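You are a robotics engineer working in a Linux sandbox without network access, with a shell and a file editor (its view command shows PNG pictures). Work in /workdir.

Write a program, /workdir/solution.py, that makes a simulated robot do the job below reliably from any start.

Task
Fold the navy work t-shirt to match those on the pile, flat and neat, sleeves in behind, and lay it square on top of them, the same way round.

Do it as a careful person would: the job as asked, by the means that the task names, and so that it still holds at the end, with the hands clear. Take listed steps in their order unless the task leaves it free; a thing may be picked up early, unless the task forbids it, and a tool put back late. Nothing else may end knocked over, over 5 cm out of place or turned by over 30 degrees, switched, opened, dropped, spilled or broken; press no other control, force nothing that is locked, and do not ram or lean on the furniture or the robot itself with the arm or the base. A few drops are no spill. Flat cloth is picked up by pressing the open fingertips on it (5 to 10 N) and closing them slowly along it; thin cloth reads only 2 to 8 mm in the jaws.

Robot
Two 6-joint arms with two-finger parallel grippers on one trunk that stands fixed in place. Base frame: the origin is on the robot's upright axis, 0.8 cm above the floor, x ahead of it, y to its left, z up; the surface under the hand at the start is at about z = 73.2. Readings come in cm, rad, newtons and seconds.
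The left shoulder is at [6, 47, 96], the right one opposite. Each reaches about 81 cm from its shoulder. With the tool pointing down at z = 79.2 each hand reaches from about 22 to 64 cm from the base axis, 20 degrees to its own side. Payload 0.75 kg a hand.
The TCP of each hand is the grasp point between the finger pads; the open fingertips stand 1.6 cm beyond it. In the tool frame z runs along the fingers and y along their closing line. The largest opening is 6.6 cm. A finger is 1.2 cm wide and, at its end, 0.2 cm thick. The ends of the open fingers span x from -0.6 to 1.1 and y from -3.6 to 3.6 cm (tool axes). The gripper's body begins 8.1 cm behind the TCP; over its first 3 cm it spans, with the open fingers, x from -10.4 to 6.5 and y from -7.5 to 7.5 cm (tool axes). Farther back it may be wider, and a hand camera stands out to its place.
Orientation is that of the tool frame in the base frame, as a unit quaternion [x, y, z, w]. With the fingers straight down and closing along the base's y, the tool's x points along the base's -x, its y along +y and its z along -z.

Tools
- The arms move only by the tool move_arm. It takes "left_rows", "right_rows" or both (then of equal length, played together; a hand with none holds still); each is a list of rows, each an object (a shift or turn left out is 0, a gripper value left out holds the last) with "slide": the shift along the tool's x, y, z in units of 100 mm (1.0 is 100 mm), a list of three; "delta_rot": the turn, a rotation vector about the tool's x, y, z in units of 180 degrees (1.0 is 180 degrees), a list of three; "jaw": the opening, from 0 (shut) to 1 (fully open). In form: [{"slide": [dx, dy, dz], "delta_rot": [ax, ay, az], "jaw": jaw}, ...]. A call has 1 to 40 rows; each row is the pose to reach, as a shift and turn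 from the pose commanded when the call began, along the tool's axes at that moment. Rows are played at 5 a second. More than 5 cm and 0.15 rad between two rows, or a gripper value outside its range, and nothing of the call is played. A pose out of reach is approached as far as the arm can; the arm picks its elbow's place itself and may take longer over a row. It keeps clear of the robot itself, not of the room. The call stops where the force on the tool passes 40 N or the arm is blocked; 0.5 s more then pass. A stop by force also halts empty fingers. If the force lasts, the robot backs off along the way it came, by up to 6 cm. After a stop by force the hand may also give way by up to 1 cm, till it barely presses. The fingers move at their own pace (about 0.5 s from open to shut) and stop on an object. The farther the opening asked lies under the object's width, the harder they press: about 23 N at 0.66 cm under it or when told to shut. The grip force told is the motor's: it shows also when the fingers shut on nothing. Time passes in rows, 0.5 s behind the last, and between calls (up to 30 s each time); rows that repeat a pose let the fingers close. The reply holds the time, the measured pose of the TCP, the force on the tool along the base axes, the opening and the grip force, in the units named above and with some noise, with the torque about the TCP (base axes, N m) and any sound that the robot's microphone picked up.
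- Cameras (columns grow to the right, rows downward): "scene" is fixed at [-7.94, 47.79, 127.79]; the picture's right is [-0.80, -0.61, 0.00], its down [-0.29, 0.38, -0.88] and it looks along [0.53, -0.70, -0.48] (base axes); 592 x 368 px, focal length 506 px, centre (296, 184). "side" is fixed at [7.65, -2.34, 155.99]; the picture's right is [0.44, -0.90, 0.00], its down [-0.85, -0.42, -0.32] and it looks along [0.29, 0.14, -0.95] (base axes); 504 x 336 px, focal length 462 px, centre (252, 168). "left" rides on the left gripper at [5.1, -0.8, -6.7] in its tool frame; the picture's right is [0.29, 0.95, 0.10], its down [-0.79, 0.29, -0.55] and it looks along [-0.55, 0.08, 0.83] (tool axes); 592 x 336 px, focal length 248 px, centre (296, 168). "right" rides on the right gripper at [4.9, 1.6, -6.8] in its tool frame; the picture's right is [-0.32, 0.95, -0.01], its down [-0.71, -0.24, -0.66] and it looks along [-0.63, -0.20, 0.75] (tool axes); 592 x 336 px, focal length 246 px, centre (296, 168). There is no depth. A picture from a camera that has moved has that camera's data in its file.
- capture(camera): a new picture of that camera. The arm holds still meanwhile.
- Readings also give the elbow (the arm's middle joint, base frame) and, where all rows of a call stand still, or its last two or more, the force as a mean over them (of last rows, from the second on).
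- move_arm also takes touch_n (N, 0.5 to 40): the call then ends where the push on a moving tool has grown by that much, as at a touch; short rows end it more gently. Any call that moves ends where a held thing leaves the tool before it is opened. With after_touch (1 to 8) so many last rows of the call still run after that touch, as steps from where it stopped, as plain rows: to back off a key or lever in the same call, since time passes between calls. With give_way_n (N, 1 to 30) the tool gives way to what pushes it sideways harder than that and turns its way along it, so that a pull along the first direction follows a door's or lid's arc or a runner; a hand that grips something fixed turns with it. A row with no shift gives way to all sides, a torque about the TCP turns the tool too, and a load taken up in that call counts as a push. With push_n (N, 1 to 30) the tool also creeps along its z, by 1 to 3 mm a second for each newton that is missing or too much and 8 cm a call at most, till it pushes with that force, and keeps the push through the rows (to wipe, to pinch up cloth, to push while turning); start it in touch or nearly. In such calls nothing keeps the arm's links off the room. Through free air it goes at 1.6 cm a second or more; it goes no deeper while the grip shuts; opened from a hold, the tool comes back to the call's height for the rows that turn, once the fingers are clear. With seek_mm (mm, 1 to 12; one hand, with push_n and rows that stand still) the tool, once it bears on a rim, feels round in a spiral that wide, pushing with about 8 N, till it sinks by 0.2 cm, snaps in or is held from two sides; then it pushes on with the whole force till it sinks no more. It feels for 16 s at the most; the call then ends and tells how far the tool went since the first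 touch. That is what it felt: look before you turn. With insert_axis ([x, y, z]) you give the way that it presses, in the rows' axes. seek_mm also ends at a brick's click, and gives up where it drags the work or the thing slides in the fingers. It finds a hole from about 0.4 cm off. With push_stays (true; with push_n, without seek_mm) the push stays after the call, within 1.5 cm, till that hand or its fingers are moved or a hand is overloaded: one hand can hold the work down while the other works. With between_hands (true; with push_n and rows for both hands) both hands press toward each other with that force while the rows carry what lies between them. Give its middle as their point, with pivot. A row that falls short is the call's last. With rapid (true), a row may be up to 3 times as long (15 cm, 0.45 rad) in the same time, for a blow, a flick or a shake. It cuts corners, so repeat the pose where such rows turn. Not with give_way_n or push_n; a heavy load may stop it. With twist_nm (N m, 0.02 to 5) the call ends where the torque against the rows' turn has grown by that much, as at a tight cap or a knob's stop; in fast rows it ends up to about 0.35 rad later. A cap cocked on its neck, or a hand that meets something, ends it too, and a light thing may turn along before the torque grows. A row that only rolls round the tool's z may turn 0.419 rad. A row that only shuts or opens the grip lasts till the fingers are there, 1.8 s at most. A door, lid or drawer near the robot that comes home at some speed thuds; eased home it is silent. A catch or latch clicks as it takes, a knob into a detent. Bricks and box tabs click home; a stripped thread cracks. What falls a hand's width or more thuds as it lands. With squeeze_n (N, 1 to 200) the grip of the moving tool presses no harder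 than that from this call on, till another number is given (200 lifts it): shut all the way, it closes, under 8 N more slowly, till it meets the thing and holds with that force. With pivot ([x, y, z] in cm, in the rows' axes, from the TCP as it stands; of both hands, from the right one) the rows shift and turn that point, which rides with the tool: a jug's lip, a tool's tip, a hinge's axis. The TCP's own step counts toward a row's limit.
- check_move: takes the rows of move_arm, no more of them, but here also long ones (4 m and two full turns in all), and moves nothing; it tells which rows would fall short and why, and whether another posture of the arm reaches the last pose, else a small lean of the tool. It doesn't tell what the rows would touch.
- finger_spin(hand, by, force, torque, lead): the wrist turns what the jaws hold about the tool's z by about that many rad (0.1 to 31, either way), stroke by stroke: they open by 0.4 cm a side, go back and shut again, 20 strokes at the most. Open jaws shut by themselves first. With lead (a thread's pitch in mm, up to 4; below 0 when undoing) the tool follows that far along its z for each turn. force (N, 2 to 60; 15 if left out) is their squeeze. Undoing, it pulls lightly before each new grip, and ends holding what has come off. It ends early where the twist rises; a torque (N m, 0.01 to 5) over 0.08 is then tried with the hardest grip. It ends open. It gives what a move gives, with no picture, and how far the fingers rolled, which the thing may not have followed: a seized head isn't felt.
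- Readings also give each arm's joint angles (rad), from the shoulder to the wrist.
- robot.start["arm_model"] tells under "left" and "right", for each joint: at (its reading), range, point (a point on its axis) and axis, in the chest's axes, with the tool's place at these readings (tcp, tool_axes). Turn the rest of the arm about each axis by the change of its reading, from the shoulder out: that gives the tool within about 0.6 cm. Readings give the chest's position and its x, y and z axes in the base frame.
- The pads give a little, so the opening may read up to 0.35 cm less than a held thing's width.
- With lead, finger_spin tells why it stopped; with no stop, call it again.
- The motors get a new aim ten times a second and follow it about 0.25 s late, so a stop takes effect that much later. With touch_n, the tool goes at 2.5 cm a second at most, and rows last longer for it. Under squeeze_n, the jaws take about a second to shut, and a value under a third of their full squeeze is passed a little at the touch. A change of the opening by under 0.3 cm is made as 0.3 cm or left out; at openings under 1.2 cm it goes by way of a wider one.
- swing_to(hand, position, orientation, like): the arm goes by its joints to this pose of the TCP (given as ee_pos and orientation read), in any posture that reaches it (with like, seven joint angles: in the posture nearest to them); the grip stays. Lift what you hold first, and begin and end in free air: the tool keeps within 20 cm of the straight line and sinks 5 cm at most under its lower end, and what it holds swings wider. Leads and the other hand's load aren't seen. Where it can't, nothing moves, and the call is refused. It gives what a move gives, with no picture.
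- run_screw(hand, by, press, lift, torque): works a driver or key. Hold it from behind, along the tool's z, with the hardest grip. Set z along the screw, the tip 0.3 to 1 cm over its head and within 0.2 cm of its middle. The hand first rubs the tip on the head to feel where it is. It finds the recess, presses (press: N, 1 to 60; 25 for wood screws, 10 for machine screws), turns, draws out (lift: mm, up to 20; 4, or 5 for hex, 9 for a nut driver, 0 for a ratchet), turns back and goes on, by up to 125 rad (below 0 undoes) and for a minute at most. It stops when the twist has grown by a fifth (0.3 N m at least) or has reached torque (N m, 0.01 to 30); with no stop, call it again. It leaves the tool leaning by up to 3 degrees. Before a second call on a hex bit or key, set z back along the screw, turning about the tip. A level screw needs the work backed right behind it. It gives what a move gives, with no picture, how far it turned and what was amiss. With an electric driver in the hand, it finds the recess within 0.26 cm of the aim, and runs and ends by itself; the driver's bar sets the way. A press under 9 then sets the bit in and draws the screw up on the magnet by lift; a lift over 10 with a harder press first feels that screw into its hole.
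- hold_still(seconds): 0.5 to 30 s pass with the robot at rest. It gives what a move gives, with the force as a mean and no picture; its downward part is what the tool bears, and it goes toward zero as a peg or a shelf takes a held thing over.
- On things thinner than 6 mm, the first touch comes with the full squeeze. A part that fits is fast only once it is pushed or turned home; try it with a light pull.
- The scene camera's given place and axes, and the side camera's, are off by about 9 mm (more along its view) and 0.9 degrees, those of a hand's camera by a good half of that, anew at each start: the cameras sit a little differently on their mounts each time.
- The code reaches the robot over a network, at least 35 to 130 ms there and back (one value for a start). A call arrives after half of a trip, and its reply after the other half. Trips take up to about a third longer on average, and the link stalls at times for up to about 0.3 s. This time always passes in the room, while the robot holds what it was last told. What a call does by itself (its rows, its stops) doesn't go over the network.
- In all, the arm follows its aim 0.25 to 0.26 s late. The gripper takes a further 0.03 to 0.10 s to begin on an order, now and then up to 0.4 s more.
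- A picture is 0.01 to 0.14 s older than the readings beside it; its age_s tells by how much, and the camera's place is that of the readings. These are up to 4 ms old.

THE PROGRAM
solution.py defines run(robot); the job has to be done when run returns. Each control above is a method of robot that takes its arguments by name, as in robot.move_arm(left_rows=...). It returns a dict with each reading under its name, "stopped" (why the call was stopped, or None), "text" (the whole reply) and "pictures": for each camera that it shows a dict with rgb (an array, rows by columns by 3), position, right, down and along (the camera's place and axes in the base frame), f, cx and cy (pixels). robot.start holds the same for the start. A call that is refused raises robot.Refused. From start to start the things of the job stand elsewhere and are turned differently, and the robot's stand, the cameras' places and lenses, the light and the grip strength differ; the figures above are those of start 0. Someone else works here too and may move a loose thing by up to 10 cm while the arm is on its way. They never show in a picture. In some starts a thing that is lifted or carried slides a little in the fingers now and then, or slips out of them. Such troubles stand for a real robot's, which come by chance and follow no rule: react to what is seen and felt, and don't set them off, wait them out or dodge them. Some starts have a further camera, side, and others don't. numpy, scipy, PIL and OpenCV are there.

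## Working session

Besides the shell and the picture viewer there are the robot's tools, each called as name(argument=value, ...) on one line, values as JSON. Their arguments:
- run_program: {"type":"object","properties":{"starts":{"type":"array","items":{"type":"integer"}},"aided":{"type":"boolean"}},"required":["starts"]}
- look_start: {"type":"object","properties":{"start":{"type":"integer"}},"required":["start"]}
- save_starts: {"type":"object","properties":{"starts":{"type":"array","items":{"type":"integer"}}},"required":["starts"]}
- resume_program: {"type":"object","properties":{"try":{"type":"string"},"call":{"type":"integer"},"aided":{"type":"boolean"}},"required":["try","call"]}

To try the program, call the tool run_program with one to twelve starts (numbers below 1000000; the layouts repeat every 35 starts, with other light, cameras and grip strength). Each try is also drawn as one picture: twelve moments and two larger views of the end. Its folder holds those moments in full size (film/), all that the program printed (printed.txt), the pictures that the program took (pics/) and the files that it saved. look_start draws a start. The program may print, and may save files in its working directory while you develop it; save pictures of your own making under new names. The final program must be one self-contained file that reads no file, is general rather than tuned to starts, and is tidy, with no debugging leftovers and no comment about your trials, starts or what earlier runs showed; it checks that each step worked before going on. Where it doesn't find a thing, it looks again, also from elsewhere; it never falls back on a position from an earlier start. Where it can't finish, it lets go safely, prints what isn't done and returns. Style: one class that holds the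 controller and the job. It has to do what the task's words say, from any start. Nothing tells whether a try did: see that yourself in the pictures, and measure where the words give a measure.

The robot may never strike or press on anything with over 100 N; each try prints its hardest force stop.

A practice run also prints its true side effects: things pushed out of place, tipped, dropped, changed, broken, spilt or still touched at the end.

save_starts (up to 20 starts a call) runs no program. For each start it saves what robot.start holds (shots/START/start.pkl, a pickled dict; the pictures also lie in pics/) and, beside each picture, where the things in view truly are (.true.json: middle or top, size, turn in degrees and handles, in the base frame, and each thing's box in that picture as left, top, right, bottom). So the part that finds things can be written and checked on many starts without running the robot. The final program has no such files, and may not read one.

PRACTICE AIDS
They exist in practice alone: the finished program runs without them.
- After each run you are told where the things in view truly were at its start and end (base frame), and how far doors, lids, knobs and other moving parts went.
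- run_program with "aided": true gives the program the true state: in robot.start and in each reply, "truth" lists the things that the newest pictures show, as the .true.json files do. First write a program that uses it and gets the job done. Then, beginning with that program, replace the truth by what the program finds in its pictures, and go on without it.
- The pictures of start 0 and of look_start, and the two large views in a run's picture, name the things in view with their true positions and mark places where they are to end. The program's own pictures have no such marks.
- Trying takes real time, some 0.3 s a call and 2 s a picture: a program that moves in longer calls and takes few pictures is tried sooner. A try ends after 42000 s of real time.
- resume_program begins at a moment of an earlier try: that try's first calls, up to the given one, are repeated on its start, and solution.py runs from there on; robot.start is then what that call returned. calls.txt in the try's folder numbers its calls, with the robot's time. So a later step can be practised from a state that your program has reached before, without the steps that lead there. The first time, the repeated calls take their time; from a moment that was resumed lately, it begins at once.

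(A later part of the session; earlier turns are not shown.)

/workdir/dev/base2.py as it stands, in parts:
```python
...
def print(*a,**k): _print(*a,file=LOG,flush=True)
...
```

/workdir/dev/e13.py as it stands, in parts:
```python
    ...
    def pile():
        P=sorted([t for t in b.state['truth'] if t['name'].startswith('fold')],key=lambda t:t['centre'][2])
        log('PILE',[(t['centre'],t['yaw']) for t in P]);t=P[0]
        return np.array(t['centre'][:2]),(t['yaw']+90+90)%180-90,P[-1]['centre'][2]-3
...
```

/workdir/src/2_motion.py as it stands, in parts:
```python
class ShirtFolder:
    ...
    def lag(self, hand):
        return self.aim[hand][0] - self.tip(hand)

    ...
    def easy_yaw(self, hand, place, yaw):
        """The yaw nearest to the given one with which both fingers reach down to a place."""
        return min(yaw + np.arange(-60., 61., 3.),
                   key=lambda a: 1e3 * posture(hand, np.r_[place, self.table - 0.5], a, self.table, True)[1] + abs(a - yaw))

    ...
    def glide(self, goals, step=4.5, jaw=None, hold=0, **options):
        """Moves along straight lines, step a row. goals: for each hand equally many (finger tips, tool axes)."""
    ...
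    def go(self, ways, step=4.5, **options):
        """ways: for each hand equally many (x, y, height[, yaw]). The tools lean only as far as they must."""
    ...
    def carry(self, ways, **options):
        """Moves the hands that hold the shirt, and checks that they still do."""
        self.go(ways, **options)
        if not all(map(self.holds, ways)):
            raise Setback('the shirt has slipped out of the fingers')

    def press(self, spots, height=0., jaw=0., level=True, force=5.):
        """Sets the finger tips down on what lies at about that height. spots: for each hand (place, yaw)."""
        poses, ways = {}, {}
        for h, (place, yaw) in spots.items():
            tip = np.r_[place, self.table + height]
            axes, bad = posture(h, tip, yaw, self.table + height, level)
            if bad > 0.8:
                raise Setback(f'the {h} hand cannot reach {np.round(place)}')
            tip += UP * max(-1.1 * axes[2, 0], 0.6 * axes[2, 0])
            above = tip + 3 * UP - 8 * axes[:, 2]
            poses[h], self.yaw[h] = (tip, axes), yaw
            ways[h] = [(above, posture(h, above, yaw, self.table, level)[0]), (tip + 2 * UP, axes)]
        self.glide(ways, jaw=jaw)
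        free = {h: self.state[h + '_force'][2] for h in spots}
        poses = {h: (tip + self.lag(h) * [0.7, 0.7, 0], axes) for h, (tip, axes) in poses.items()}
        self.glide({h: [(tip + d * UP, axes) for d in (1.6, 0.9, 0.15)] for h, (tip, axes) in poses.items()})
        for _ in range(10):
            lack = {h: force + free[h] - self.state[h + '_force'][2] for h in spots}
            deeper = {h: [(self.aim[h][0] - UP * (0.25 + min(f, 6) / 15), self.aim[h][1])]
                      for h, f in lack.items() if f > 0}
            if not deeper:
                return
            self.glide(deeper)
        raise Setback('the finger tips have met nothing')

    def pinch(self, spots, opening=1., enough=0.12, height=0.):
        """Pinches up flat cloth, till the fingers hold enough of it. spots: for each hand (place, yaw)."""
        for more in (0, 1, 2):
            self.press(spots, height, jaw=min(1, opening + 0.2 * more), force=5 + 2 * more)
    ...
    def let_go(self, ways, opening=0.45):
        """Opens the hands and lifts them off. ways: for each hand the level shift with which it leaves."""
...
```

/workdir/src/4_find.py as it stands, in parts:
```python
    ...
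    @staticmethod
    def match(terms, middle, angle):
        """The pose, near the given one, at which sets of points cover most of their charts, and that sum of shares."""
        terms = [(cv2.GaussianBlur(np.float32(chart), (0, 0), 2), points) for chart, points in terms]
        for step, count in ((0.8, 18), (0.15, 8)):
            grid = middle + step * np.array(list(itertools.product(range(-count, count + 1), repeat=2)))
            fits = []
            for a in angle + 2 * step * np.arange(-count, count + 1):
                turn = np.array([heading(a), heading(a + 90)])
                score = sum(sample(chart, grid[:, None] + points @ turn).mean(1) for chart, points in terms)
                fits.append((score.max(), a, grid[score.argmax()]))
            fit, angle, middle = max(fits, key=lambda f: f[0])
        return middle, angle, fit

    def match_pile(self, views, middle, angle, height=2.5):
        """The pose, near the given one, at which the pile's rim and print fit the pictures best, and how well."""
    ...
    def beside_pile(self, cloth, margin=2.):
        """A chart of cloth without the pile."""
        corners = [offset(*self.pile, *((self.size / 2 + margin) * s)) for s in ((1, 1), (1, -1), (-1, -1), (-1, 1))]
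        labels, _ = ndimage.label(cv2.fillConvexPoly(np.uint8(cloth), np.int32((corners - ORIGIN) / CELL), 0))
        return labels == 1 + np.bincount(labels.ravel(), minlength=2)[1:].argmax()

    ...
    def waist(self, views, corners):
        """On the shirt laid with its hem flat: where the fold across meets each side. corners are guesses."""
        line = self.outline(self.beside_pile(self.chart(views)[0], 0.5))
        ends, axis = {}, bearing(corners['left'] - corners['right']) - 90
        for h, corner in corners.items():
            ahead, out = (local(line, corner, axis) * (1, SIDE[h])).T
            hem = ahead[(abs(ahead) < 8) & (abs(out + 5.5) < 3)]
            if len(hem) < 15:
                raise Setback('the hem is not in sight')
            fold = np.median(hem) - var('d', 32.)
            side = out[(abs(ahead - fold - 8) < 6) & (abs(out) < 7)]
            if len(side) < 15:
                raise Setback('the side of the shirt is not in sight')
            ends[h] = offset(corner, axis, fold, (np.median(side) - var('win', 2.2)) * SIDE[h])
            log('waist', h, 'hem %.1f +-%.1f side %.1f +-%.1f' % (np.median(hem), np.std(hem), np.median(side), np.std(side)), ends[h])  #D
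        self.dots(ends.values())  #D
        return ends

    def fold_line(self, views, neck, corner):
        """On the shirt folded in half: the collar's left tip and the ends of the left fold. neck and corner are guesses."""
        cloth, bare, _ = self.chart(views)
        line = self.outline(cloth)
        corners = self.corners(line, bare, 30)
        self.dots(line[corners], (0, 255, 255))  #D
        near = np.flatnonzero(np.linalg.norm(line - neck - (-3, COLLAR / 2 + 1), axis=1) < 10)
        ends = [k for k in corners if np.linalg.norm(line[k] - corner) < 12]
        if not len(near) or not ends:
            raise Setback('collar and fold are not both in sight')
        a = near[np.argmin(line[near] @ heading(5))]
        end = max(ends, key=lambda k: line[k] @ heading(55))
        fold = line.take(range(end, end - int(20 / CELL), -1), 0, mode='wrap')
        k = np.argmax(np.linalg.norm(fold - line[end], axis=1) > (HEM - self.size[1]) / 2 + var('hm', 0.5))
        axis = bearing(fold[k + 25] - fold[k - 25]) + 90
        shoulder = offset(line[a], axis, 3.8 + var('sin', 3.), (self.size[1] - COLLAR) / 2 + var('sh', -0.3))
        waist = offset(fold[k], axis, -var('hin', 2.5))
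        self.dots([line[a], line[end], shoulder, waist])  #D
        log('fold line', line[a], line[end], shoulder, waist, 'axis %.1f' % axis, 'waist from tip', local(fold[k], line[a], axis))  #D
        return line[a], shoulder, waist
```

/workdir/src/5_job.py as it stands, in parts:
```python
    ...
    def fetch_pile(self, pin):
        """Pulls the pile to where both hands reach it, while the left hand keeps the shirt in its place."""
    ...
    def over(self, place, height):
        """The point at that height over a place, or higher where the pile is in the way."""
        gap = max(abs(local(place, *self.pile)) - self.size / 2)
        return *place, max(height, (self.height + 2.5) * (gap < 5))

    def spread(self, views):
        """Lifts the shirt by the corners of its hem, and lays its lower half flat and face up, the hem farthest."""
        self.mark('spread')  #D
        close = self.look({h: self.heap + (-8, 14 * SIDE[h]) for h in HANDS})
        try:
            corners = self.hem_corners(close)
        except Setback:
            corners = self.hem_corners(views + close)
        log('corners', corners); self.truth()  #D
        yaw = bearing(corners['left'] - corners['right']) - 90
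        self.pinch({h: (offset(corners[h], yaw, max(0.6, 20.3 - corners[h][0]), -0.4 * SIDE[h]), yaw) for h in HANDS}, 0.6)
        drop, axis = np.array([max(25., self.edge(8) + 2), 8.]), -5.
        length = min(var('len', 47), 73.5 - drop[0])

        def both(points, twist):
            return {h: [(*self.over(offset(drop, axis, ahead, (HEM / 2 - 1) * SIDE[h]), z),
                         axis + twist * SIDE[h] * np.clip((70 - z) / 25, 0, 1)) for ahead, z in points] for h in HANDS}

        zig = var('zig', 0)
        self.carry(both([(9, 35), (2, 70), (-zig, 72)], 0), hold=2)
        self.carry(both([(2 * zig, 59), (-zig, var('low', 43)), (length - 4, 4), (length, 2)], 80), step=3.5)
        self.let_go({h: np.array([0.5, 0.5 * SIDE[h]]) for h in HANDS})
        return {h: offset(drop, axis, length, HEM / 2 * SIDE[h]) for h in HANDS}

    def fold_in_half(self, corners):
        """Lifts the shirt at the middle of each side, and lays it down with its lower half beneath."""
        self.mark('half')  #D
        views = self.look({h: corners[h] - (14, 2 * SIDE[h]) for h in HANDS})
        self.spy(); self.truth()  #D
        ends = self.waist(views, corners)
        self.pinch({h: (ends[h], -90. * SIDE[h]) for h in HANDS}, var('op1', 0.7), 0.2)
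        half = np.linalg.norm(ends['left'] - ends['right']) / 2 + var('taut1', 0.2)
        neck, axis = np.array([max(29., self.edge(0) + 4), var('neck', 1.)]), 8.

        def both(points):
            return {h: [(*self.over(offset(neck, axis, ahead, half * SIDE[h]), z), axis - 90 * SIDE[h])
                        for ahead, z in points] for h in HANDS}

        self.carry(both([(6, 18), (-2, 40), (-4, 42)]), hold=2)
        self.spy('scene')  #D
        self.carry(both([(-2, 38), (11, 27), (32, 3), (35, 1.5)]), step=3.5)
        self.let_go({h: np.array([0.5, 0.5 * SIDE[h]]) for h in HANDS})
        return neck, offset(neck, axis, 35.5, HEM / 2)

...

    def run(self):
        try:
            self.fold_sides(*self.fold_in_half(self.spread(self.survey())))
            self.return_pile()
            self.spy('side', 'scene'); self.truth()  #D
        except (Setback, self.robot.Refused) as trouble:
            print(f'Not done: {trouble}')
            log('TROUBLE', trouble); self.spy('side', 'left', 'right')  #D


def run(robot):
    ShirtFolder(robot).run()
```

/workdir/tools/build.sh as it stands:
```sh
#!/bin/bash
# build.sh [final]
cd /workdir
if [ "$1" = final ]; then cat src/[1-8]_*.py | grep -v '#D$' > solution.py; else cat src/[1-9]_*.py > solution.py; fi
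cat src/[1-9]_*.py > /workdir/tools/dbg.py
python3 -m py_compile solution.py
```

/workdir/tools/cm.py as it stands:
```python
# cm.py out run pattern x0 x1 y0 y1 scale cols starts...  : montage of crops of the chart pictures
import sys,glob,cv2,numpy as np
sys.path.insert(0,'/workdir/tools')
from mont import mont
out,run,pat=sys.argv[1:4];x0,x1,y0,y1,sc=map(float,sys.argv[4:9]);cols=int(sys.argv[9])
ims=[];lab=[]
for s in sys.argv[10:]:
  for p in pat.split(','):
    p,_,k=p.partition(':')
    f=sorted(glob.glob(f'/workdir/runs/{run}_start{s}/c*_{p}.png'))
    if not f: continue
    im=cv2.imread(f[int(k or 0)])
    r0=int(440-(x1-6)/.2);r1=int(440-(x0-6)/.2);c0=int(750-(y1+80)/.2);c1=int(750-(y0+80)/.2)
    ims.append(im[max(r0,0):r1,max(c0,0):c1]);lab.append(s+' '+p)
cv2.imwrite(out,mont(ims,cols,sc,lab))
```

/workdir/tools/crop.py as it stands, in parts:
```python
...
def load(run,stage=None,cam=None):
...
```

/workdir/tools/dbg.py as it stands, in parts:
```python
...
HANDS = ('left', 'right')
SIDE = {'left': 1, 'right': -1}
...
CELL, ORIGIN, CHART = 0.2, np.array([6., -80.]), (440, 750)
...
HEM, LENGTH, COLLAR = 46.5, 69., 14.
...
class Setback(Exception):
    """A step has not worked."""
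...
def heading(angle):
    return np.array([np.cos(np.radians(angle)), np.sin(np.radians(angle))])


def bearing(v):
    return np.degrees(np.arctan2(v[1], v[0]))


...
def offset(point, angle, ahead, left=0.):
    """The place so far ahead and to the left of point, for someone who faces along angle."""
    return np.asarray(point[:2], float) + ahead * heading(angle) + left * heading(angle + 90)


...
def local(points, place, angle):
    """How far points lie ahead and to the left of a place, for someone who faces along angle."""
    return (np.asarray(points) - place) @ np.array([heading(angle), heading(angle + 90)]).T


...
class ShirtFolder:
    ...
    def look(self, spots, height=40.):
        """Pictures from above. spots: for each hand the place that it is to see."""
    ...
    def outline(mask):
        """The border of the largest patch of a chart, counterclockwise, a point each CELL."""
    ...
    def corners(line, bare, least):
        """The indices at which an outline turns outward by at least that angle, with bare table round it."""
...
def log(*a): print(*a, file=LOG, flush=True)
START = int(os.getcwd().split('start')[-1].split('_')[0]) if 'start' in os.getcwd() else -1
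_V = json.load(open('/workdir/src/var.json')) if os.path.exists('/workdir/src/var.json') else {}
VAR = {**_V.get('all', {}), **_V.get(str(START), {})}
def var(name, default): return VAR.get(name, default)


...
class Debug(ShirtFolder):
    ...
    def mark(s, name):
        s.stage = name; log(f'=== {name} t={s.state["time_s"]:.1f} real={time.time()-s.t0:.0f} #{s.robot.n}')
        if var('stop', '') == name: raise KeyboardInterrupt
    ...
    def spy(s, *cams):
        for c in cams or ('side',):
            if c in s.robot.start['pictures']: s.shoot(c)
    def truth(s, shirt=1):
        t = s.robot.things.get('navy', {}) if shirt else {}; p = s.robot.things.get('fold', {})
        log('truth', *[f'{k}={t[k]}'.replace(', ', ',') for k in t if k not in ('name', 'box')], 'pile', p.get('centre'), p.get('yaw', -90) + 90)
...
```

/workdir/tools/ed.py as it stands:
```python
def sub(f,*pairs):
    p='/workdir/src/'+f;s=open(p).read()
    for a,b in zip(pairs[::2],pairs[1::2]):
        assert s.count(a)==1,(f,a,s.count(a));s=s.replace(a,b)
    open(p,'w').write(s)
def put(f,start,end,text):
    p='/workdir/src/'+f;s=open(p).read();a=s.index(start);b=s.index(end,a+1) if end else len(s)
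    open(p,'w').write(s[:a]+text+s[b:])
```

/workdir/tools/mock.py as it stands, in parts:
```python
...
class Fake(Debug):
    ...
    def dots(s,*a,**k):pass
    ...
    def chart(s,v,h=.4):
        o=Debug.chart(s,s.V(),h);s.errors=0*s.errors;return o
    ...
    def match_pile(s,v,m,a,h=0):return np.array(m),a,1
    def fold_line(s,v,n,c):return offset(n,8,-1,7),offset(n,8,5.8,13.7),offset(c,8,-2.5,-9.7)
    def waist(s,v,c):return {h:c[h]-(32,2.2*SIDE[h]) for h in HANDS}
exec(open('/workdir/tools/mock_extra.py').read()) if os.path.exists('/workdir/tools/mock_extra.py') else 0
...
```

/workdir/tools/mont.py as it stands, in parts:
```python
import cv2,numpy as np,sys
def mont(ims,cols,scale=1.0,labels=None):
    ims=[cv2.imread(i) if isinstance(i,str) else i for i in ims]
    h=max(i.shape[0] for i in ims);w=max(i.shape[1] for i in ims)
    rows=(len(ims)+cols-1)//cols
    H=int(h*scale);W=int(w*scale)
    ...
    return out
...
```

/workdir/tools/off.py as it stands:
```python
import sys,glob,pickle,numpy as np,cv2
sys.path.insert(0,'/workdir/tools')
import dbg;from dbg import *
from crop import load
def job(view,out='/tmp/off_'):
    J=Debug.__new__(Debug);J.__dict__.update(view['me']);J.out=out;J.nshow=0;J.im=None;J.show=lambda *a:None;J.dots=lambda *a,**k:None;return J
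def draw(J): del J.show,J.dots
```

View /workdir/view/a.png

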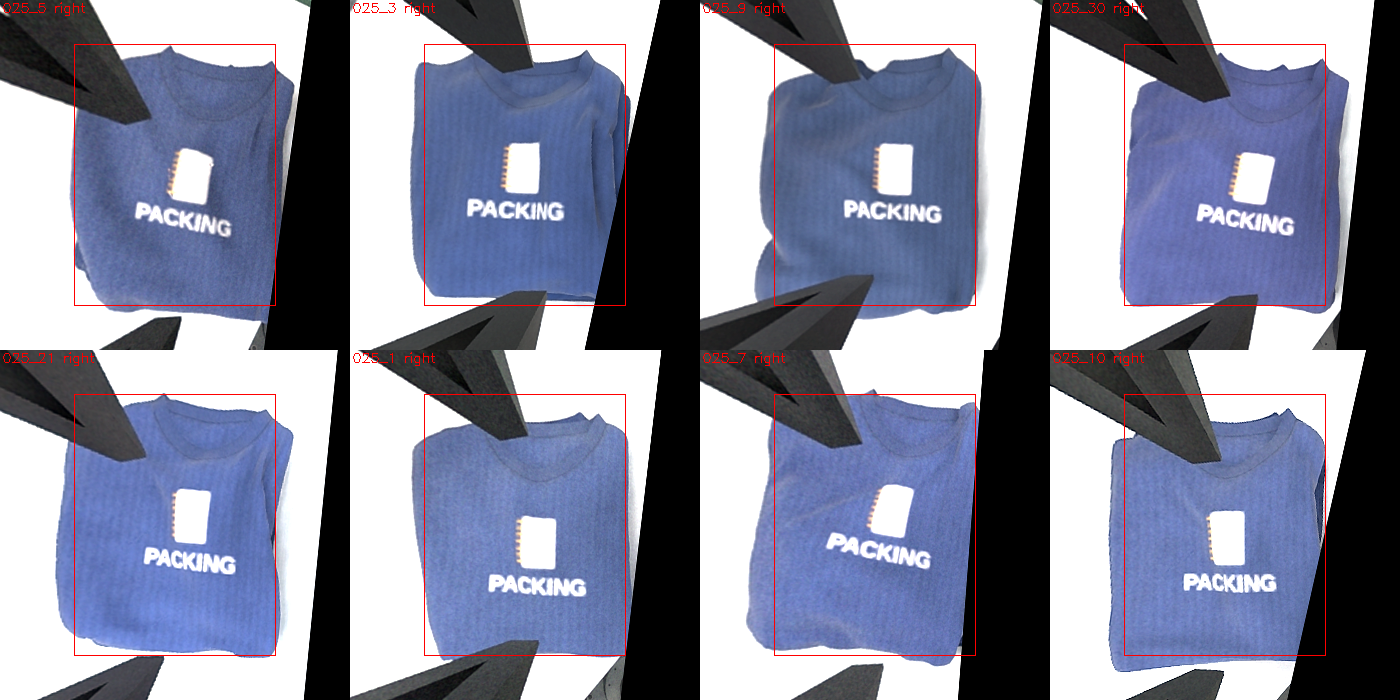

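```bash
cd /workdir && cut -c1-260 runs/025_start2/log.txt | tail -12; tail -8 runs/025_start2/calls.txt | cut -c1-400; cat tools/mock_extra.py 2>/dev/null; cat tools/crop.py
```

```text
[ 14 t=18.4 #25] | r [ 34.1 -12.2 29.6] e=[ 0.1 -0.2 -0.8] ln=15 F=[-1 -1 0] w=6.59
[ 16 t=19.7 #27] | r [39.2 -8.3 18.6] e=[-0.3 -0.3 -0.9] ln=20 F=[-5 -5 -1] w=6.59
[ 17 t=21.2 #29] | r [ 41.8 -39.8 33.4] e=[ 0.3 0.2 -1. ] ln=15 F=[4 1 1] w=6.59
calibrated 1106 inliers 0.88 z [75.17 75.81 77.77]
pile (array([ 44.34, -46.49]), np.float64(0.4340439438819885)) [34.44 27.3 ] [-0.4  -0.54] 156
[ 32 t=26.9 #31] | r [ 36.2 -46.7 6.6] e=[-0.2 -0.1 -0. ] ln=0 F=[1 0 1] w=1.32
[ 33 t=28.1 #32] | r [ 36.4 -46.7 4.6] e=[-0.1 -0.2 -0.2] ln=0 F=[ 1 -1 1] w=1.32
[ 33 t=28.9 #33] | r [ 36.3 -46.6 4. ] e=[-0.1 -0.1 -0.1] ln=0 F=[ 1 -1 1] w=1.32
[ 34 t=29.6 #34] | r [ 36.4 -46.6 3.5] e=[-0.1 -0.1 -0.1] ln=0 F=[0 0 2] w=1.32
[ 35 t=30.4 #35] | r [ 36.4 -46.6 3.2] e=[-0.1 -0.1 0.2] ln=0 F=[0 0 4] w=1.32
[ 37 t=31.6 #36] stopped in row 1 (right hand): the force on the tool passed its limit at 48 N (the readings are from after the stop); the commanded pose is now the measured one | r [ 36.5 -46.5 3.3] e=[ 0. -0.1 0.7] ln=0 F=[-2 0 8] w=1.3
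TROUBLE a move ended early (stopped in row 1 (right hand): the force on the tool passed its limit at 48 N (the readings are from after the stop); the commanded pose is now the measured one)
32 28.1 s move_arm
33 28.9 s move_arm
34 29.6 s move_arm
35 30.4 s move_arm
36 31.6 s move_arm
37 31.7 s capture
38 31.8 s capture
39 31.9 s capture
# crop.py x0 x1 y0 y1 z res cols  RUN:STAGE:CAM[:index] ...   top view of single calibrated views -> view/a.png
import sys,glob,pickle,cv2,numpy as np
sys.path.insert(0,'/workdir/tools')
from scipy.spatial.transform import Rotation
def load(run,stage=None,cam=None):
    out=[];pics={}
    for f in sorted(glob.glob(f'/workdir/runs/{run}/pics/*.png')):
        if not f.split('/')[-1].startswith('000'):pics.setdefault(f[:-4].split('_')[-1],[]).append(f)
    cnt={}
    for f in sorted(glob.glob(f'/workdir/runs/{run}/v/*.pkl')):
        d=pickle.load(open(f,'rb'));v=d['view'];c=v['cam'];i=cnt.get(c,0);cnt[c]=i+1
        if (stage in(None,v['stage'])) and (cam is None or c in cam):
            v['file']=pics[c][i];v['rgb']=cv2.imread(pics[c][i])[...,::-1].copy();v['me']=d['me'];out.append(v)
    return out
def top(v,x0,x1,y0,y1,z,res):
    me=v['me'];ch=v['levers']@me['errors'];ax=Rotation.from_rotvec(ch[:3]).apply([v['right'],v['down'],v['along']])
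    K=np.array([[v['f'],0,v['cx']],[0,v['f'],v['cy']],[0,0,1]])
    P=np.c_[[0,-1/res,0],[-1/res,0,0],np.r_[x1,y1,me['table']+z]-v['position']-ch[3:]]
    im=cv2.warpPerspective(v['rgb'],K@ax@P,(int((y1-y0)*res),int((x1-x0)*res)),flags=cv2.INTER_CUBIC|cv2.WARP_INVERSE_MAP)
    return np.uint8(np.clip(im[...,::-1]*(330/np.percentile(v['rgb'].reshape(-1,3),90,axis=0)[::-1]),0,255)).copy()
def grid(ims,cols,out='/workdir/view/a.png'):
    while len(ims)%cols:ims.append(0*ims[0])
    cv2.imwrite(out,np.vstack([np.hstack(ims[i:i+cols]) for i in range(0,len(ims),cols)]))
if __name__=='__main__':
    a=list(map(float,sys.argv[1:7]));ims=[]
    for s in sys.argv[8:]:
        r,st,c,*i=s.split(':');V=load(r.replace('_','_start'),st,[c])
        if not V:continue
        im=top(V[int(i[0]) if i else 0],*a);cv2.putText(im,r,(2,12),0,0.45,(0,0,255),1);ims.append(im)
    grid(ims,int(sys.argv[7]))
```

```bash
cd /workdir && python3 tools/cm.py view/a.png 025 sides:0,sides:1 15 80 -35 45 0.75 4 3 1 10 26 30 7
```

```text
(no output)
```

View /workdir/view/a.png

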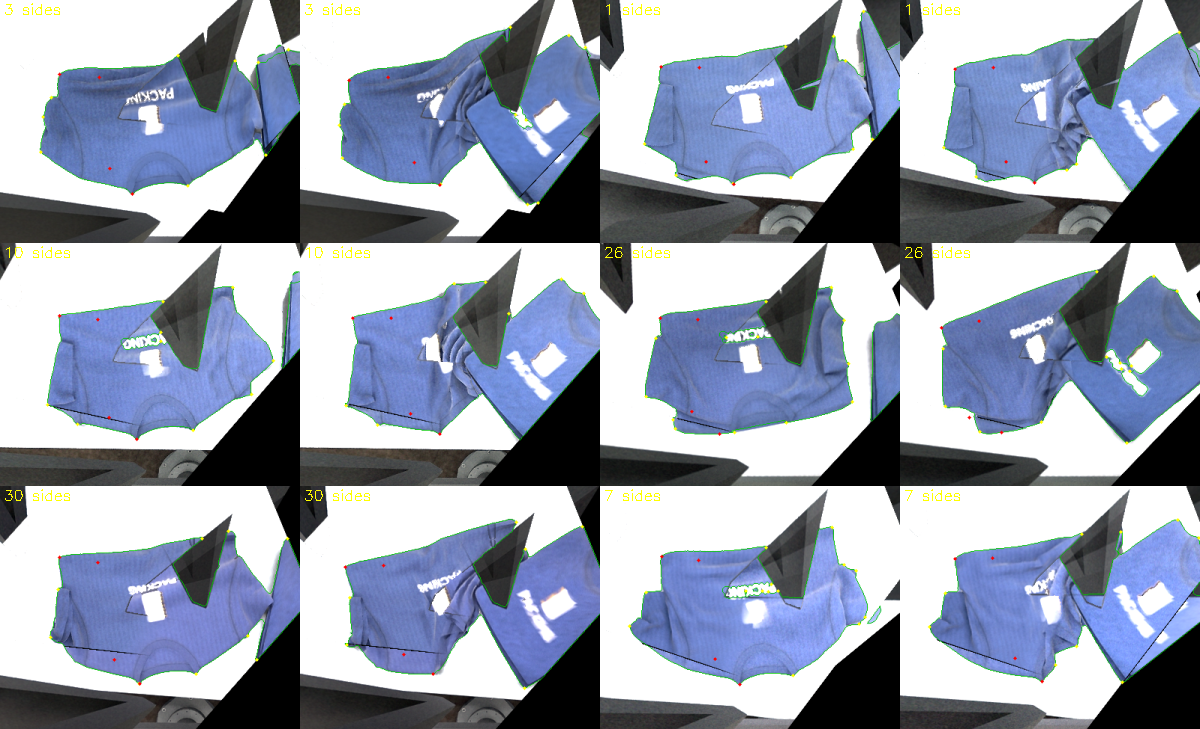

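```bash
cd /workdir && cp -r src old/src_025 && cat > /tmp/e.py <<'EOF'
import sys; sys.path.insert(0,'/workdir/tools')
from ed import *
put('4_find.py','    def fold_line(',None,'''    def shoulder(self, views, neck, axis):
        """On the shirt folded in half: where the left fold starts, near the shoulder. neck and axis are guesses."""
        cloth, bare, marks = self.chart(views)
        shirt = self.beside_pile(cloth, 0.5)
        middle, angle, fit = self.match([(marks & shirt, self.print)], offset(neck, axis, 18), axis + 180)
        if fit < 0.3:
            raise Setback('the print is not in sight')
        line = self.outline(shirt)
        tip = offset(middle, angle, self.size[0] / 2 + 0.5, -COLLAR / 2)
        tips = [p for p in line[self.corners(line, bare, 30)] if np.linalg.norm(p - tip) < 4]
        log('shoulder: print', middle, 'axis %.1f fit %.2f' % (angle - 180, fit), 'tips', [local(p, middle, angle) for p in tips])  #D
        tip = min(tips, key=lambda p: np.linalg.norm(p - tip), default=tip)
        axis = bearing(middle - tip) + np.degrees(np.arctan(COLLAR / (self.size[0] + 1)))
        spot = offset(tip, axis, 3.8 + var('sin', 3.3), (self.size[1] - COLLAR) / 2 + var('sh', 0.7))
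        self.dots([middle, tip, spot]); log('shoulder: tip', tip, 'axis %.1f' % axis, spot)  #D
        return spot

    def fold_end(self, views, corner):
        """On the shirt folded in half: where the left fold ends, near the far edge. corner is a guess."""
        cloth, bare, _ = self.chart(views)
        line = self.outline(cloth)
        ends = [k for k in self.corners(line, bare, 30) if np.linalg.norm(line[k] - corner) < 12]
        if not ends:
            raise Setback('the corner of the fold is not in sight')
        end = max(ends, key=lambda k: line[k] @ heading(55))
        fold = line.take(range(end, end - int(20 / CELL), -1), 0, mode='wrap')
        k = np.argmax(np.linalg.norm(fold - line[end], axis=1) > (HEM - self.size[1]) / 2 + var('hm', 0.3))
        spot = offset(fold[k], bearing(fold[k + 25] - fold[k - 25]) + 90, -var('hin', 2.5))
        self.dots([line[end], spot]); log('fold end', line[end], spot)  #D
        return spot

''')
sub('4_find.py',"var('d', 32.)","var('d', 33.)")
sub('5_job.py','''        zig = var('zig', 0)
        self.carry(both([(9, 35), (2, 70), (-zig, 72)], 0), hold=2)
        self.carry(both([(2 * zig, 59), (-zig, var('low', 43)), (length - 4, 4), (length, 2)], 80), step=3.5)
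''','''        self.carry(both([(9, 35), (2, 70), (0, 72)], 0), hold=2)
        self.carry(both([(0, 59), (0, 43), (length - 4, 4), (length, 2)], 80), step=3.5)
''')
put('5_job.py','''        half = np.linalg.norm(ends['left']''','    def run(self)','''        half, taut = np.linalg.norm(ends['left'] - ends['right']) / 2, var('taut1', 0.8)
        neck, axis = np.array([max(31., self.edge(0) + 4), -2.5]), 15.

        def both(points):
            return {h: [(*self.over(offset(neck, axis, ahead, (half + more) * SIDE[h]), z), axis - 90 * SIDE[h])
                        for ahead, more, z in points] for h in HANDS}

        self.carry(both([(6, 0, 18), (-2, taut, 40), (-4, taut, 42)]), hold=2)
        self.spy('scene')  #D
        self.carry(both([(-2, taut, 38), (11, taut, 27), (32, taut, 3), (35, 0, 1.5)]), step=3.5)
        self.let_go({h: np.array([0.5, 0.5 * SIDE[h]]) for h in HANDS})
        return neck, axis

    def fold_sides(self, neck, axis):
        """Hangs the shirt from one fold line, and lays it on the pile, out and back, so that both sides end up beneath."""
        self.mark('sides')  #D
        corner = offset(neck, axis, 35.5, HEM / 2)
        views = self.look({'left': corner + (-8, -6), 'right': offset(neck, axis, 14, 1)})
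        self.spy(); self.truth()  #D
        shoulder, waist = self.shoulder(views, neck, axis), self.fold_end(views, corner)
        span = np.linalg.norm(waist - shoulder) + var('taut2', 0.3)
        self.fetch_pile(shoulder + (0.5, -2))
        self.mark('sides')  #D
        waist = self.fold_end(self.look({'left': corner + (-8, -6), 'right': offset(neck, axis, 14, 1)}), corner)
        self.spy(); self.truth()  #D
        axis = bearing(waist - shoulder)
        log('span', span, np.linalg.norm(waist - shoulder), 'axis', axis)  #D
        self.go({'left': [(*waist - (4, 0), 16, axis - 180)]})
        self.pinch({'left': (waist, self.easy_yaw('left', waist, axis - 180)),
                    'right': (shoulder, self.easy_yaw('right', shoulder, axis))}, enough=0.47)
        end, out = offset(*self.pile, -1.4, var('near', 0.9) - self.size[1] / 2), self.pile[1] + 90
        start = (shoulder + waist) / 2
        stages = [(start + t * (end - start), axis + k * (out + 90 - axis), z)
                  for t, k, z in ((0.1, 0.15, 20), (0.4, 0.5, 46), (1, 1, 55 + self.height))]
        self.carry({h: [(*offset(middle, angle, SIDE[h] * span / 2), z, angle - 180 * (h == 'left'))
                        for middle, angle, z in stages] for h in HANDS}, hold=3)
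        self.spy('side', 'scene'); self.truth()  #D
        turn = {'left': self.size[1] + var('tl', 2.3), 'right': self.size[1] + var('tr', 2.2)}

        def both(points, lag):
            return {h: [(*offset(end, out, ahead + k * turn[h], SIDE[h] * span / 2) + lag * self.lag(h)[:2],
                         z + k * turn[h] + self.height) for k, ahead, z in points] for h in HANDS}

        back = [(1, -4, -5), (0, 6, 5.5)] if var('flat', 0) else [(1, -7, -0.5), (1, -12, -6), (0, 4, 5.5)]
        self.carry(both([(0, 4, 52), (1, 4, -5)] + back, 0), step=3.2)
        self.carry(both([(0, 0, var('rel', 3.3))], 1), step=2.5)
        self.spy('side', 'scene')  #D
        self.let_go({h: offset((0, 0), out, -var('sweep', 2), 0.7 * SIDE[h]) for h in HANDS})
        self.mark('check')  #D
        self.go({'left': [(30, 30, 30, 0)], 'right': [(*self.aim['right'][0][:2], 26, 30)]})
        self.match_pile(self.look({'right': offset(*self.pile, -7)}, 44) + self.look({'right': offset(*self.pile, 7)}, 44), *self.pile, 5); self.spy('side', 'scene'); self.truth()  #D

''')
sub('2_motion.py','''            if not deeper:
                return
            self.glide(deeper)
''','''            if not deeper:
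                return
            try:
                self.glide(deeper)
            except Setback:
                if 'force' not in (self.state['stopped'] or ''):
                    raise
''')
EOF
python3 /tmp/e.py; python3 - <<'EOF'
import re
p='/workdir/tools/mock.py';s=open(p).read()
s=s.replace("    def fold_line(s,v,n,c):return offset(n,8,-1,7),offset(n,8,5.8,13.7),offset(c,8,-2.5,-9.7)\n","    def shoulder(s,v,n,a):return offset(n,a,6.1,14.7)\n    def fold_end(s,v,c):return offset(c,15,-2.5,-9.7)\n")
open(p,'w').write(s)
import json
S=[5,3,26,9,30,28,21,2,1,7,10,23]
V={'all':{}}
for i,s in enumerate(S):
    V[str(s)]=dict(taut1=[0.2,0.8,1.6][i%3],flat=i%2,sweep=[0,2.5][(i//2)%2])
json.dump(V,open('/workdir/src/var.json','w'))
EOF
tools/build.sh && for s in 5 2 23 1; do python3 tools/mock.py $s | cut -c1-200 | grep -v '==='; done
```

```text
stroke (array([ 55.39, -36.07]), np.float64(-7.431434631347656)) (array([ 48.12, -21.64]), np.float64(-53.76685420745743)) [ 40.1  -44.54] [ 31.43 -16.43]
stroke (array([ 48.12, -21.64]), np.float64(-53.76685420745743)) (array([ 55.76, -32.86]), np.float64(-16.69851854656961)) cost 67 [ 36.01  -8.73 -53.77  38.31 -29.86 -16.7 ]
stroke (array([ 55.76, -32.86]), np.float64(-16.69851854656961)) (array([ 55.39, -36.07]), np.float64(-7.431434631347656)) cost 25 [  50.08  -16.67 -106.7    47.18  -21.01  -97.43]
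done t= 158.5
stroke (array([ 44.8, -46.7]), np.float64(0.0)) (array([ 47.68, -22.22]), np.float64(-56.535273723009006)) [ 30.5 -46.7] [ 39.8  -10.29]
stroke (array([ 47.68, -22.22]), np.float64(-56.535273723009006)) (array([ 52.24, -32.46]), np.float64(-36.747927919955856)) cost 76 [ 38.37  -7.04 -56.54  38.34 -21.33 -36.75]
stroke (array([ 52.24, -32.46]), np.float64(-36.747927919955856)) (array([ 44.8, -46.7]), np.float64(0.0)) cost 42 [  56.17  -19.16 -126.75   39.99  -33.69  -90.  ]
done t= 161.9
stroke (array([ 46.17, -45.53]), np.float64(-19.56378936767578)) (array([ 47.72, -22.07]), np.float64(-56.107789031209485)) [ 34.56 -35.94] [44.1  -7.46]
stroke (array([ 47.72, -22.07]), np.float64(-56.107789031209485)) (array([ 52.95, -33.8 ]), np.float64(-37.83578919944263)) cost 71 [ 39.14  -6.57 -56.11  39.94 -21.77 -37.84]
stroke (array([ 52.95, -33.8 ]), np.float64(-37.83578919944263)) (array([ 46.17, -45.53]), np.float64(-19.56378936767578)) cost 36 [  58.43  -20.59 -127.84   47.24  -31.27 -109.56]
done t= 159.4
stroke (array([ 59.74, -39.27]), np.float64(6.009007930755615)) (array([ 48.23, -21.29]), np.float64(-52.53522270805904)) [ 46.84 -50.98] [ 31.51 -16.39]
stroke (array([ 48.23, -21.29]), np.float64(-52.53522270805904)) (array([ 57.98, -32.28]), np.float64(-14.48147279282951)) cost 75 [ 34.91  -9.38 -52.54  40.16 -31.11 -14.48]
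stroke (array([ 57.98, -32.28]), np.float64(-14.48147279282951)) (array([ 59.74, -39.27]), np.float64(6.009007930755615)) cost 32 [  48.8   -15.67 -104.48   45.32  -26.93  -83.99]
done t= 159.9
```

```bash
cd /workdir && cat > /tmp/t.py <<'EOF'
import sys; sys.path.insert(0,'/workdir/tools')
from off import *
import dbg; dbg.log=lambda *a: print('   ',*a)
import time
for s in (3,26,7):
    V=load(f'025_start{s}','sides',HANDS)[:2];J=job(V[0]);n=np.array([max(29,J.edge(0)+4),1.])
    t=time.time()
    try: print(s,J.shoulder(V,n,8.),J.fold_end(V,offset(n,8,35.5,HEM/2)),time.time()-t)
    except Setback as e: print(s,e)
EOF
python3 /tmp/t.py
```

```text
    shoulder: print [47.62  4.46] axis 8.7 fit 0.66 tips [array([18.66, -8.22])]
    shoulder: tip [27.94  9.76] axis 5.4 [34.36 17.29]
    fold end [59.96 28.94] [59.11 18.61]
3 [34.36 17.29] [59.11 18.61] 0.27700138092041016
    shoulder: print [48.42  4.31] axis 24.0 fit 0.42 tips []
    shoulder: tip [28.49  3.09] axis 24.0 [31.88 12.94]
    fold end [59.87 28.81] [59.32 18.97]
26 [31.88 12.94] [59.32 18.97] 0.3131270408630371
    shoulder: print [45.72  1.61] axis 37.6 fit 0.49 tips [array([18.19, -3.62])]
    shoulder: tip [29.1  -6.63] axis 47.3 [28.39  3.69]
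    fold end [61.08 28.47] [59.9  18.81]
7 [28.39  3.69] [59.9  18.81] 0.32898831367492676
```

```bash
cd /workdir && cat > /tmp/e.py <<'EOF'
import sys; sys.path.insert(0,'/workdir/tools')
from ed import *
sub('4_find.py','def match(terms, middle, angle):','def match(terms, middle, angle, spin=2.):','angle + 2 * step * np.arange','angle + spin * step * np.arange',
"offset(neck, axis, 18), axis + 180)","offset(neck, axis, 18), axis + 180, 0.7)")
EOF
python3 /tmp/e.py; tools/build.sh; python3 /tmp/t.py
```

```text
    shoulder: print [47.62  4.46] axis 9.4 fit 0.66 tips [array([18.55, -8.46])]
    shoulder: tip [27.94  9.76] axis 5.4 [34.36 17.29]
    fold end [59.96 28.94] [59.11 18.61]
3 [34.36 17.29] [59.11 18.61] 0.27488160133361816
    shoulder: print [48.57  4.31] axis 5.2 fit 0.42 tips [array([18.84, -6.43])]
    shoulder: tip [29.23  9.  ] axis 6.9 [35.36 17.41]
    fold end [59.87 28.81] [59.32 18.97]
26 [35.36 17.41] [59.32 18.97] 0.2949950695037842
    shoulder: print [45.52  1.76] axis 16.3 fit 0.48 tips []
    shoulder: tip [26.01  3.33] axis 16.3 [30.71 12.54]
    fold end [61.08 28.47] [59.9  18.81]
7 [30.71 12.54] [59.9  18.81] 0.2896749973297119
```

run_program(starts=[5,3,26,9,30,28,21,2,1,7,10,23], aided=true)

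```text
start 5: the program ran to its end; ended at 183 s after 107 calls; force stops 0; side effects: none; picture: runs/026_start5/film.png
truly, at the start (base frame, cm): navy work t-shirt middle [47.8, 12.5, 75.1], its own corners (two of the hem, then the upper outer ends) [[32.1, 0.7, 73.6], [36.1, 30.1, 73.8], [59.4, 33.8, 73.8], [46.3, -6.5, 75.8]], the middle of its top edge [61.5, 13.4, 74.2], 31% lying open
truly, at the end (base frame, cm): navy work t-shirt middle [51.6, -34.2, 78.5], its own corners (two of the hem, then the upper outer ends) [[62.5, -34.5, 77.5], [64.4, -44.7, 77.8], [58.1, -32.2, 78.6], [54.9, -38.6, 77.4]], the middle of its top edge [69.2, -37.1, 77.5], 28% lying open; folded work t-shirt middle [55.7, -33.7, 76.3], turned -99.0 degrees; folded work t-shirt middle [55.7, -33.9, 74.3], turned -103.0 degrees

start 3: the program ran to its end; ended at 189 s after 108 calls; force stops 0; side effects: none; picture: runs/026_start3/film.png
truly, at the start (base frame, cm): navy work t-shirt middle [35.2, 6.4, 75.3], its own corners (two of the hem, then the upper outer ends) [[22.8, -8.9, 73.7], [19.6, 20.6, 74.0], [41.2, 29.9, 74.0], [38.4, -12.5, 76.0]], the middle of its top edge [48.3, 10.5, 74.4], 32% lying open; folded work t-shirt middle [49.1, -37.3, 76.5], turned -84.0 degrees; folded work t-shirt middle [49.8, -37.9, 74.5], turned -86.0 degrees
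truly, at the end (base frame, cm): navy work t-shirt middle [49.4, -38.9, 78.7], its own corners (two of the hem, then the upper outer ends) [[60.9, -33.5, 77.6], [65.8, -45.7, 78.3], [57.1, -37.4, 78.6], [56.6, -42.7, 77.6]], the middle of its top edge [66.8, -37.4, 77.7], 28% lying open; folded work t-shirt middle [51.1, -38.1, 76.5], turned -85.0 degrees; folded work t-shirt middle [51.4, -38.6, 74.5], turned -90.0 degrees

start 26: the program ran to its end; ended at 177 s after 107 calls; force stops 1, the hardest at 44 N; side effects: none; picture: runs/026_start26/film.png
truly, at the start (base frame, cm): navy work t-shirt middle [38.3, 3.0, 75.1], its own corners (two of the hem, then the upper outer ends) [[27.3, -13.3, 73.5], [21.4, 15.8, 73.8], [42.1, 27.0, 73.8], [43.2, -15.4, 75.8]], the middle of its top edge [50.9, 8.4, 74.2], 32% lying open; folded work t-shirt middle [41.8, -41.3, 76.3], turned -89.0 degrees; folded work t-shirt middle [42.4, -42.1, 74.2], turned -92.0 degrees
truly, at the end (base frame, cm): navy work t-shirt middle [41.4, -42.5, 78.5], its own corners (two of the hem, then the upper outer ends) [[54.2, -38.8, 77.4], [58.0, -51.7, 77.4], [48.6, -40.7, 77.4], [45.9, -43.5, 77.3]], the middle of its top edge [58.5, -42.9, 77.5], 29% lying open; folded work t-shirt middle [43.1, -41.9, 76.3], turned -90.0 degrees; folded work t-shirt middle [43.6, -42.5, 74.2], turned -94.0 degrees; punch comb middle [44.8, 62.8, 76.9], turned -90.0 degrees

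start 9: the program ran to its end; ended at 178 s after 106 calls; force stops 0; side effects: none; picture: runs/026_start9/film.png
truly, at the start (base frame, cm): navy work t-shirt middle [41.7, 12.8, 74.9], its own corners (two of the hem, then the upper outer ends) [[34.5, -5.5, 73.4], [22.4, 21.6, 73.6], [40.2, 37.0, 73.7], [50.4, -4.1, 75.6]], the middle of its top edge [52.8, 20.8, 74.0], 32% lying open; folded work t-shirt middle [52.0, -32.7, 76.1], turned -82.0 degrees; folded work t-shirt middle [52.5, -33.0, 74.1], turned -84.0 degrees
truly, at the end (base frame, cm): navy work t-shirt middle [52.1, -33.8, 78.3], its own corners (two of the hem, then the upper outer ends) [[64.5, -25.1, 77.3], [67.6, -37.5, 77.3], [55.9, -28.9, 77.9], [60.0, -33.7, 77.2]], the middle of its top edge [68.8, -31.8, 77.6], 29% lying open; folded work t-shirt middle [52.8, -33.3, 76.1], turned -81.0 degrees; folded work t-shirt middle [53.4, -33.8, 74.1], turned -84.0 degrees

start 30: the program ran to its end; ended at 198 s after 118 calls; force stops 0; side effects: none; picture: runs/026_start30/film.png
truly, at the start (base frame, cm): navy work t-shirt middle [46.3, 2.4, 75.4], its own corners (two of the hem, then the upper outer ends) [[33.7, -12.7, 73.8], [30.8, 16.9, 74.1], [52.6, 25.9, 74.1], [49.2, -16.4, 76.1]], the middle of its top edge [59.4, 6.5, 74.5], 32% lying open; folded work t-shirt middle [46.8, -39.6, 76.6], turned -102.0 degrees; folded work t-shirt middle [47.0, -40.8, 74.6], turned -105.0 degrees
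truly, at the end (base frame, cm): navy work t-shirt middle [45.0, -40.2, 78.8], its own corners (two of the hem, then the upper outer ends) [[59.7, -39.2, 77.8], [59.0, -51.2, 77.7], [48.7, -37.7, 79.0], [53.0, -44.4, 77.7]], the middle of its top edge [61.3, -45.2, 78.0], 27% lying open; folded work t-shirt middle [46.5, -39.6, 76.6], turned -104.0 degrees; folded work t-shirt middle [46.7, -40.1, 74.6], turned -107.0 degrees

start 28: the program ran to its end; ended at 194 s after 112 calls; force stops 0; side effects: none; picture: runs/026_start28/film.png
truly, at the start (base frame, cm): navy work t-shirt middle [46.7, -12.2, 75.8], its own corners (two of the hem, then the upper outer ends) [[33.5, -26.8, 74.2], [31.8, 2.8, 74.5], [53.9, 11.0, 74.5], [48.9, -31.2, 76.5]], the middle of its top edge [59.9, -8.7, 74.9], 31% lying open; folded work t-shirt middle [52.9, -52.0, 77.0], turned -70.0 degrees; folded work t-shirt middle [53.2, -53.1, 74.9], turned -73.0 degrees
truly, at the end (base frame, cm): navy work t-shirt middle [51.2, -54.9, 79.0], its own corners (two of the hem, then the upper outer ends) [[61.3, -47.6, 78.1], [67.4, -57.0, 78.5], [57.4, -52.5, 78.7], [55.0, -58.0, 78.1]], the middle of its top edge [68.3, -48.9, 78.1], 30% lying open; folded work t-shirt middle [52.8, -53.1, 77.0], turned -72.0 degrees; folded work t-shirt middle [53.0, -53.5, 74.9], turned -76.0 degrees

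start 21: the program ran to its end; ended at 183 s after 111 calls; force stops 0; side effects: none; picture: runs/026_start21/film.png
truly, at the start (base frame, cm): navy work t-shirt middle [36.2, -8.9, 74.9], its own corners (two of the hem, then the upper outer ends) [[23.5, -23.9, 73.4], [20.9, 5.7, 73.6], [42.7, 14.5, 73.6], [39.0, -27.8, 75.6]], the middle of its top edge [49.3, -5.0, 74.0], 32% lying open; folded work t-shirt middle [50.0, -52.6, 76.1], turned -96.0 degrees
truly, at the end (base frame, cm): navy work t-shirt middle [47.9, -54.7, 78.4], its own corners (two of the hem, then the upper outer ends) [[62.6, -46.3, 77.3], [62.8, -60.7, 78.2], [51.5, -54.8, 77.7], [53.1, -53.4, 77.2]], the middle of its top edge [64.4, -57.3, 77.8], 28% lying open; folded work t-shirt middle [50.3, -53.9, 76.1], turned -93.0 degrees; folded work t-shirt middle [50.7, -55.1, 74.1], turned -96.0 degrees; punch comb middle [49.0, 58.1, 76.7], turned -91.0 degrees

start 2: the program ran to its end; ended at 170 s after 107 calls; force stops 0; side effects: none; picture: runs/026_start2/film.png
truly, at the start (base frame, cm): navy work t-shirt middle [32.5, 6.1, 76.3], its own corners (two of the hem, then the upper outer ends) [[17.5, -6.7, 74.8], [19.6, 22.9, 75.0], [42.6, 28.2, 75.0], [32.2, -13.0, 77.0]], the middle of its top edge [46.0, 7.9, 75.4], 32% lying open; folded work t-shirt middle [44.6, -46.4, 77.5], turned -89.0 degrees; folded work t-shirt middle [45.2, -47.4, 75.5], turned -91.0 degrees
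truly, at the end (base frame, cm): navy work t-shirt middle [43.3, -47.3, 79.7], its own corners (two of the hem, then the upper outer ends) [[58.4, -40.3, 78.7], [59.0, -50.8, 78.7], [47.8, -43.3, 79.8], [44.0, -50.3, 78.6]], the middle of its top edge [60.1, -48.1, 79.0], 28% lying open; folded work t-shirt middle [44.8, -46.6, 77.5], turned -88.0 degrees; folded work t-shirt middle [45.1, -47.3, 75.5], turned -93.0 degrees

start 1: the program ran to its end; ended at 179 s after 108 calls; force stops 0; side effects: none; picture: runs/026_start1/film.png
truly, at the start (base frame, cm): navy work t-shirt middle [46.6, 5.2, 75.3], its own corners (two of the hem, then the upper outer ends) [[31.0, -6.8, 73.7], [34.7, 22.6, 74.0], [57.9, 26.7, 74.0], [45.4, -13.8, 76.0]], the middle of its top edge [60.3, 6.3, 74.4], 32% lying open
truly, at the end (base frame, cm): navy work t-shirt middle [58.5, -39.9, 78.6], its own corners (two of the hem, then the upper outer ends) [[69.4, -33.3, 77.6], [76.6, -45.0, 78.4], [62.5, -36.4, 78.4], [62.5, -40.9, 77.6]], the middle of its top edge [76.1, -38.0, 77.9], 29% lying open; folded work t-shirt middle [60.9, -39.1, 76.5], turned -83.0 degrees; folded work t-shirt middle [61.1, -38.8, 74.4], turned -88.0 degrees

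start 7: the program ran to its end; ended at 201 s after 121 calls; force stops 0; side effects: none; picture: runs/026_start7/film.png
truly, at the start (base frame, cm): navy work t-shirt middle [35.0, -2.1, 75.8], its own corners (two of the hem, then the upper outer ends) [[19.8, -14.7, 74.2], [22.4, 14.9, 74.5], [45.5, 19.7, 74.5], [34.4, -21.2, 76.5]], the middle of its top edge [48.6, -0.6, 74.9], 32% lying open; folded work t-shirt middle [44.1, -50.1, 77.0], turned -86.0 degrees; folded work t-shirt middle [44.5, -50.1, 75.0], turned -89.0 degrees
truly, at the end (base frame, cm): navy work t-shirt middle [43.7, -49.2, 79.2], its own corners (two of the hem, then the upper outer ends) [[57.7, -44.6, 78.2], [59.3, -54.5, 78.4], [47.9, -44.5, 79.1], [49.1, -51.1, 78.7]], the middle of its top edge [61.0, -49.7, 78.2], 28% lying open; folded work t-shirt middle [44.6, -49.6, 77.0], turned -87.0 degrees; folded work t-shirt middle [45.1, -48.3, 75.0], turned -91.0 degrees

start 10: the program ran to its end; ended at 172 s after 107 calls; force stops 0; side effects: none; picture: runs/026_start10/film.png
truly, at the start (base frame, cm): navy work t-shirt middle [48.0, 0.9, 74.8], its own corners (two of the hem, then the upper outer ends) [[30.6, -8.3, 73.3], [39.1, 20.2, 73.5], [62.7, 20.2, 73.6], [43.6, -17.6, 75.5]], the middle of its top edge [61.6, -0.3, 73.9], 31% lying open; folded work t-shirt middle [53.2, -44.4, 76.0], turned -94.0 degrees; folded work t-shirt middle [53.7, -45.6, 74.0], turned -96.0 degrees
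truly, at the end (base frame, cm): navy work t-shirt middle [50.7, -45.6, 78.1], its own corners (two of the hem, then the upper outer ends) [[63.5, -40.9, 77.1], [65.7, -53.3, 77.5], [54.5, -44.8, 77.6], [53.5, -48.3, 77.1]], the middle of its top edge [69.0, -47.6, 77.2], 31% lying open; folded work t-shirt middle [52.9, -45.6, 76.0], turned -97.0 degrees; folded work t-shirt middle [53.2, -46.8, 74.0], turned -100.0 degrees

start 23: the program ran to its end; ended at 204 s after 112 calls; force stops 0; side effects: none; picture: runs/026_start23/film.png
truly, at the start (base frame, cm): navy work t-shirt middle [44.5, -7.0, 76.3], its own corners (two of the hem, then the upper outer ends) [[29.7, -19.9, 74.8], [31.4, 9.7, 75.0], [54.3, 15.2, 75.0], [44.5, -26.0, 77.0]], the middle of its top edge [58.1, -5.0, 75.4], 32% lying open; folded work t-shirt middle [46.6, -46.5, 77.5], turned -108.0 degrees; folded work t-shirt middle [46.7, -47.2, 75.5], turned -111.0 degrees
truly, at the end (base frame, cm): navy work t-shirt middle [46.5, -45.9, 80.0], its own corners (two of the hem, then the upper outer ends) [[62.5, -48.4, 78.7], [58.4, -58.8, 78.7], [51.8, -43.0, 80.4], [53.1, -50.7, 78.6]], the middle of its top edge [61.0, -52.5, 79.3], 26% lying open; folded work t-shirt middle [46.7, -46.3, 77.5], turned -111.0 degrees; folded work t-shirt middle [46.7, -46.0, 75.5], turned -115.0 degrees
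```

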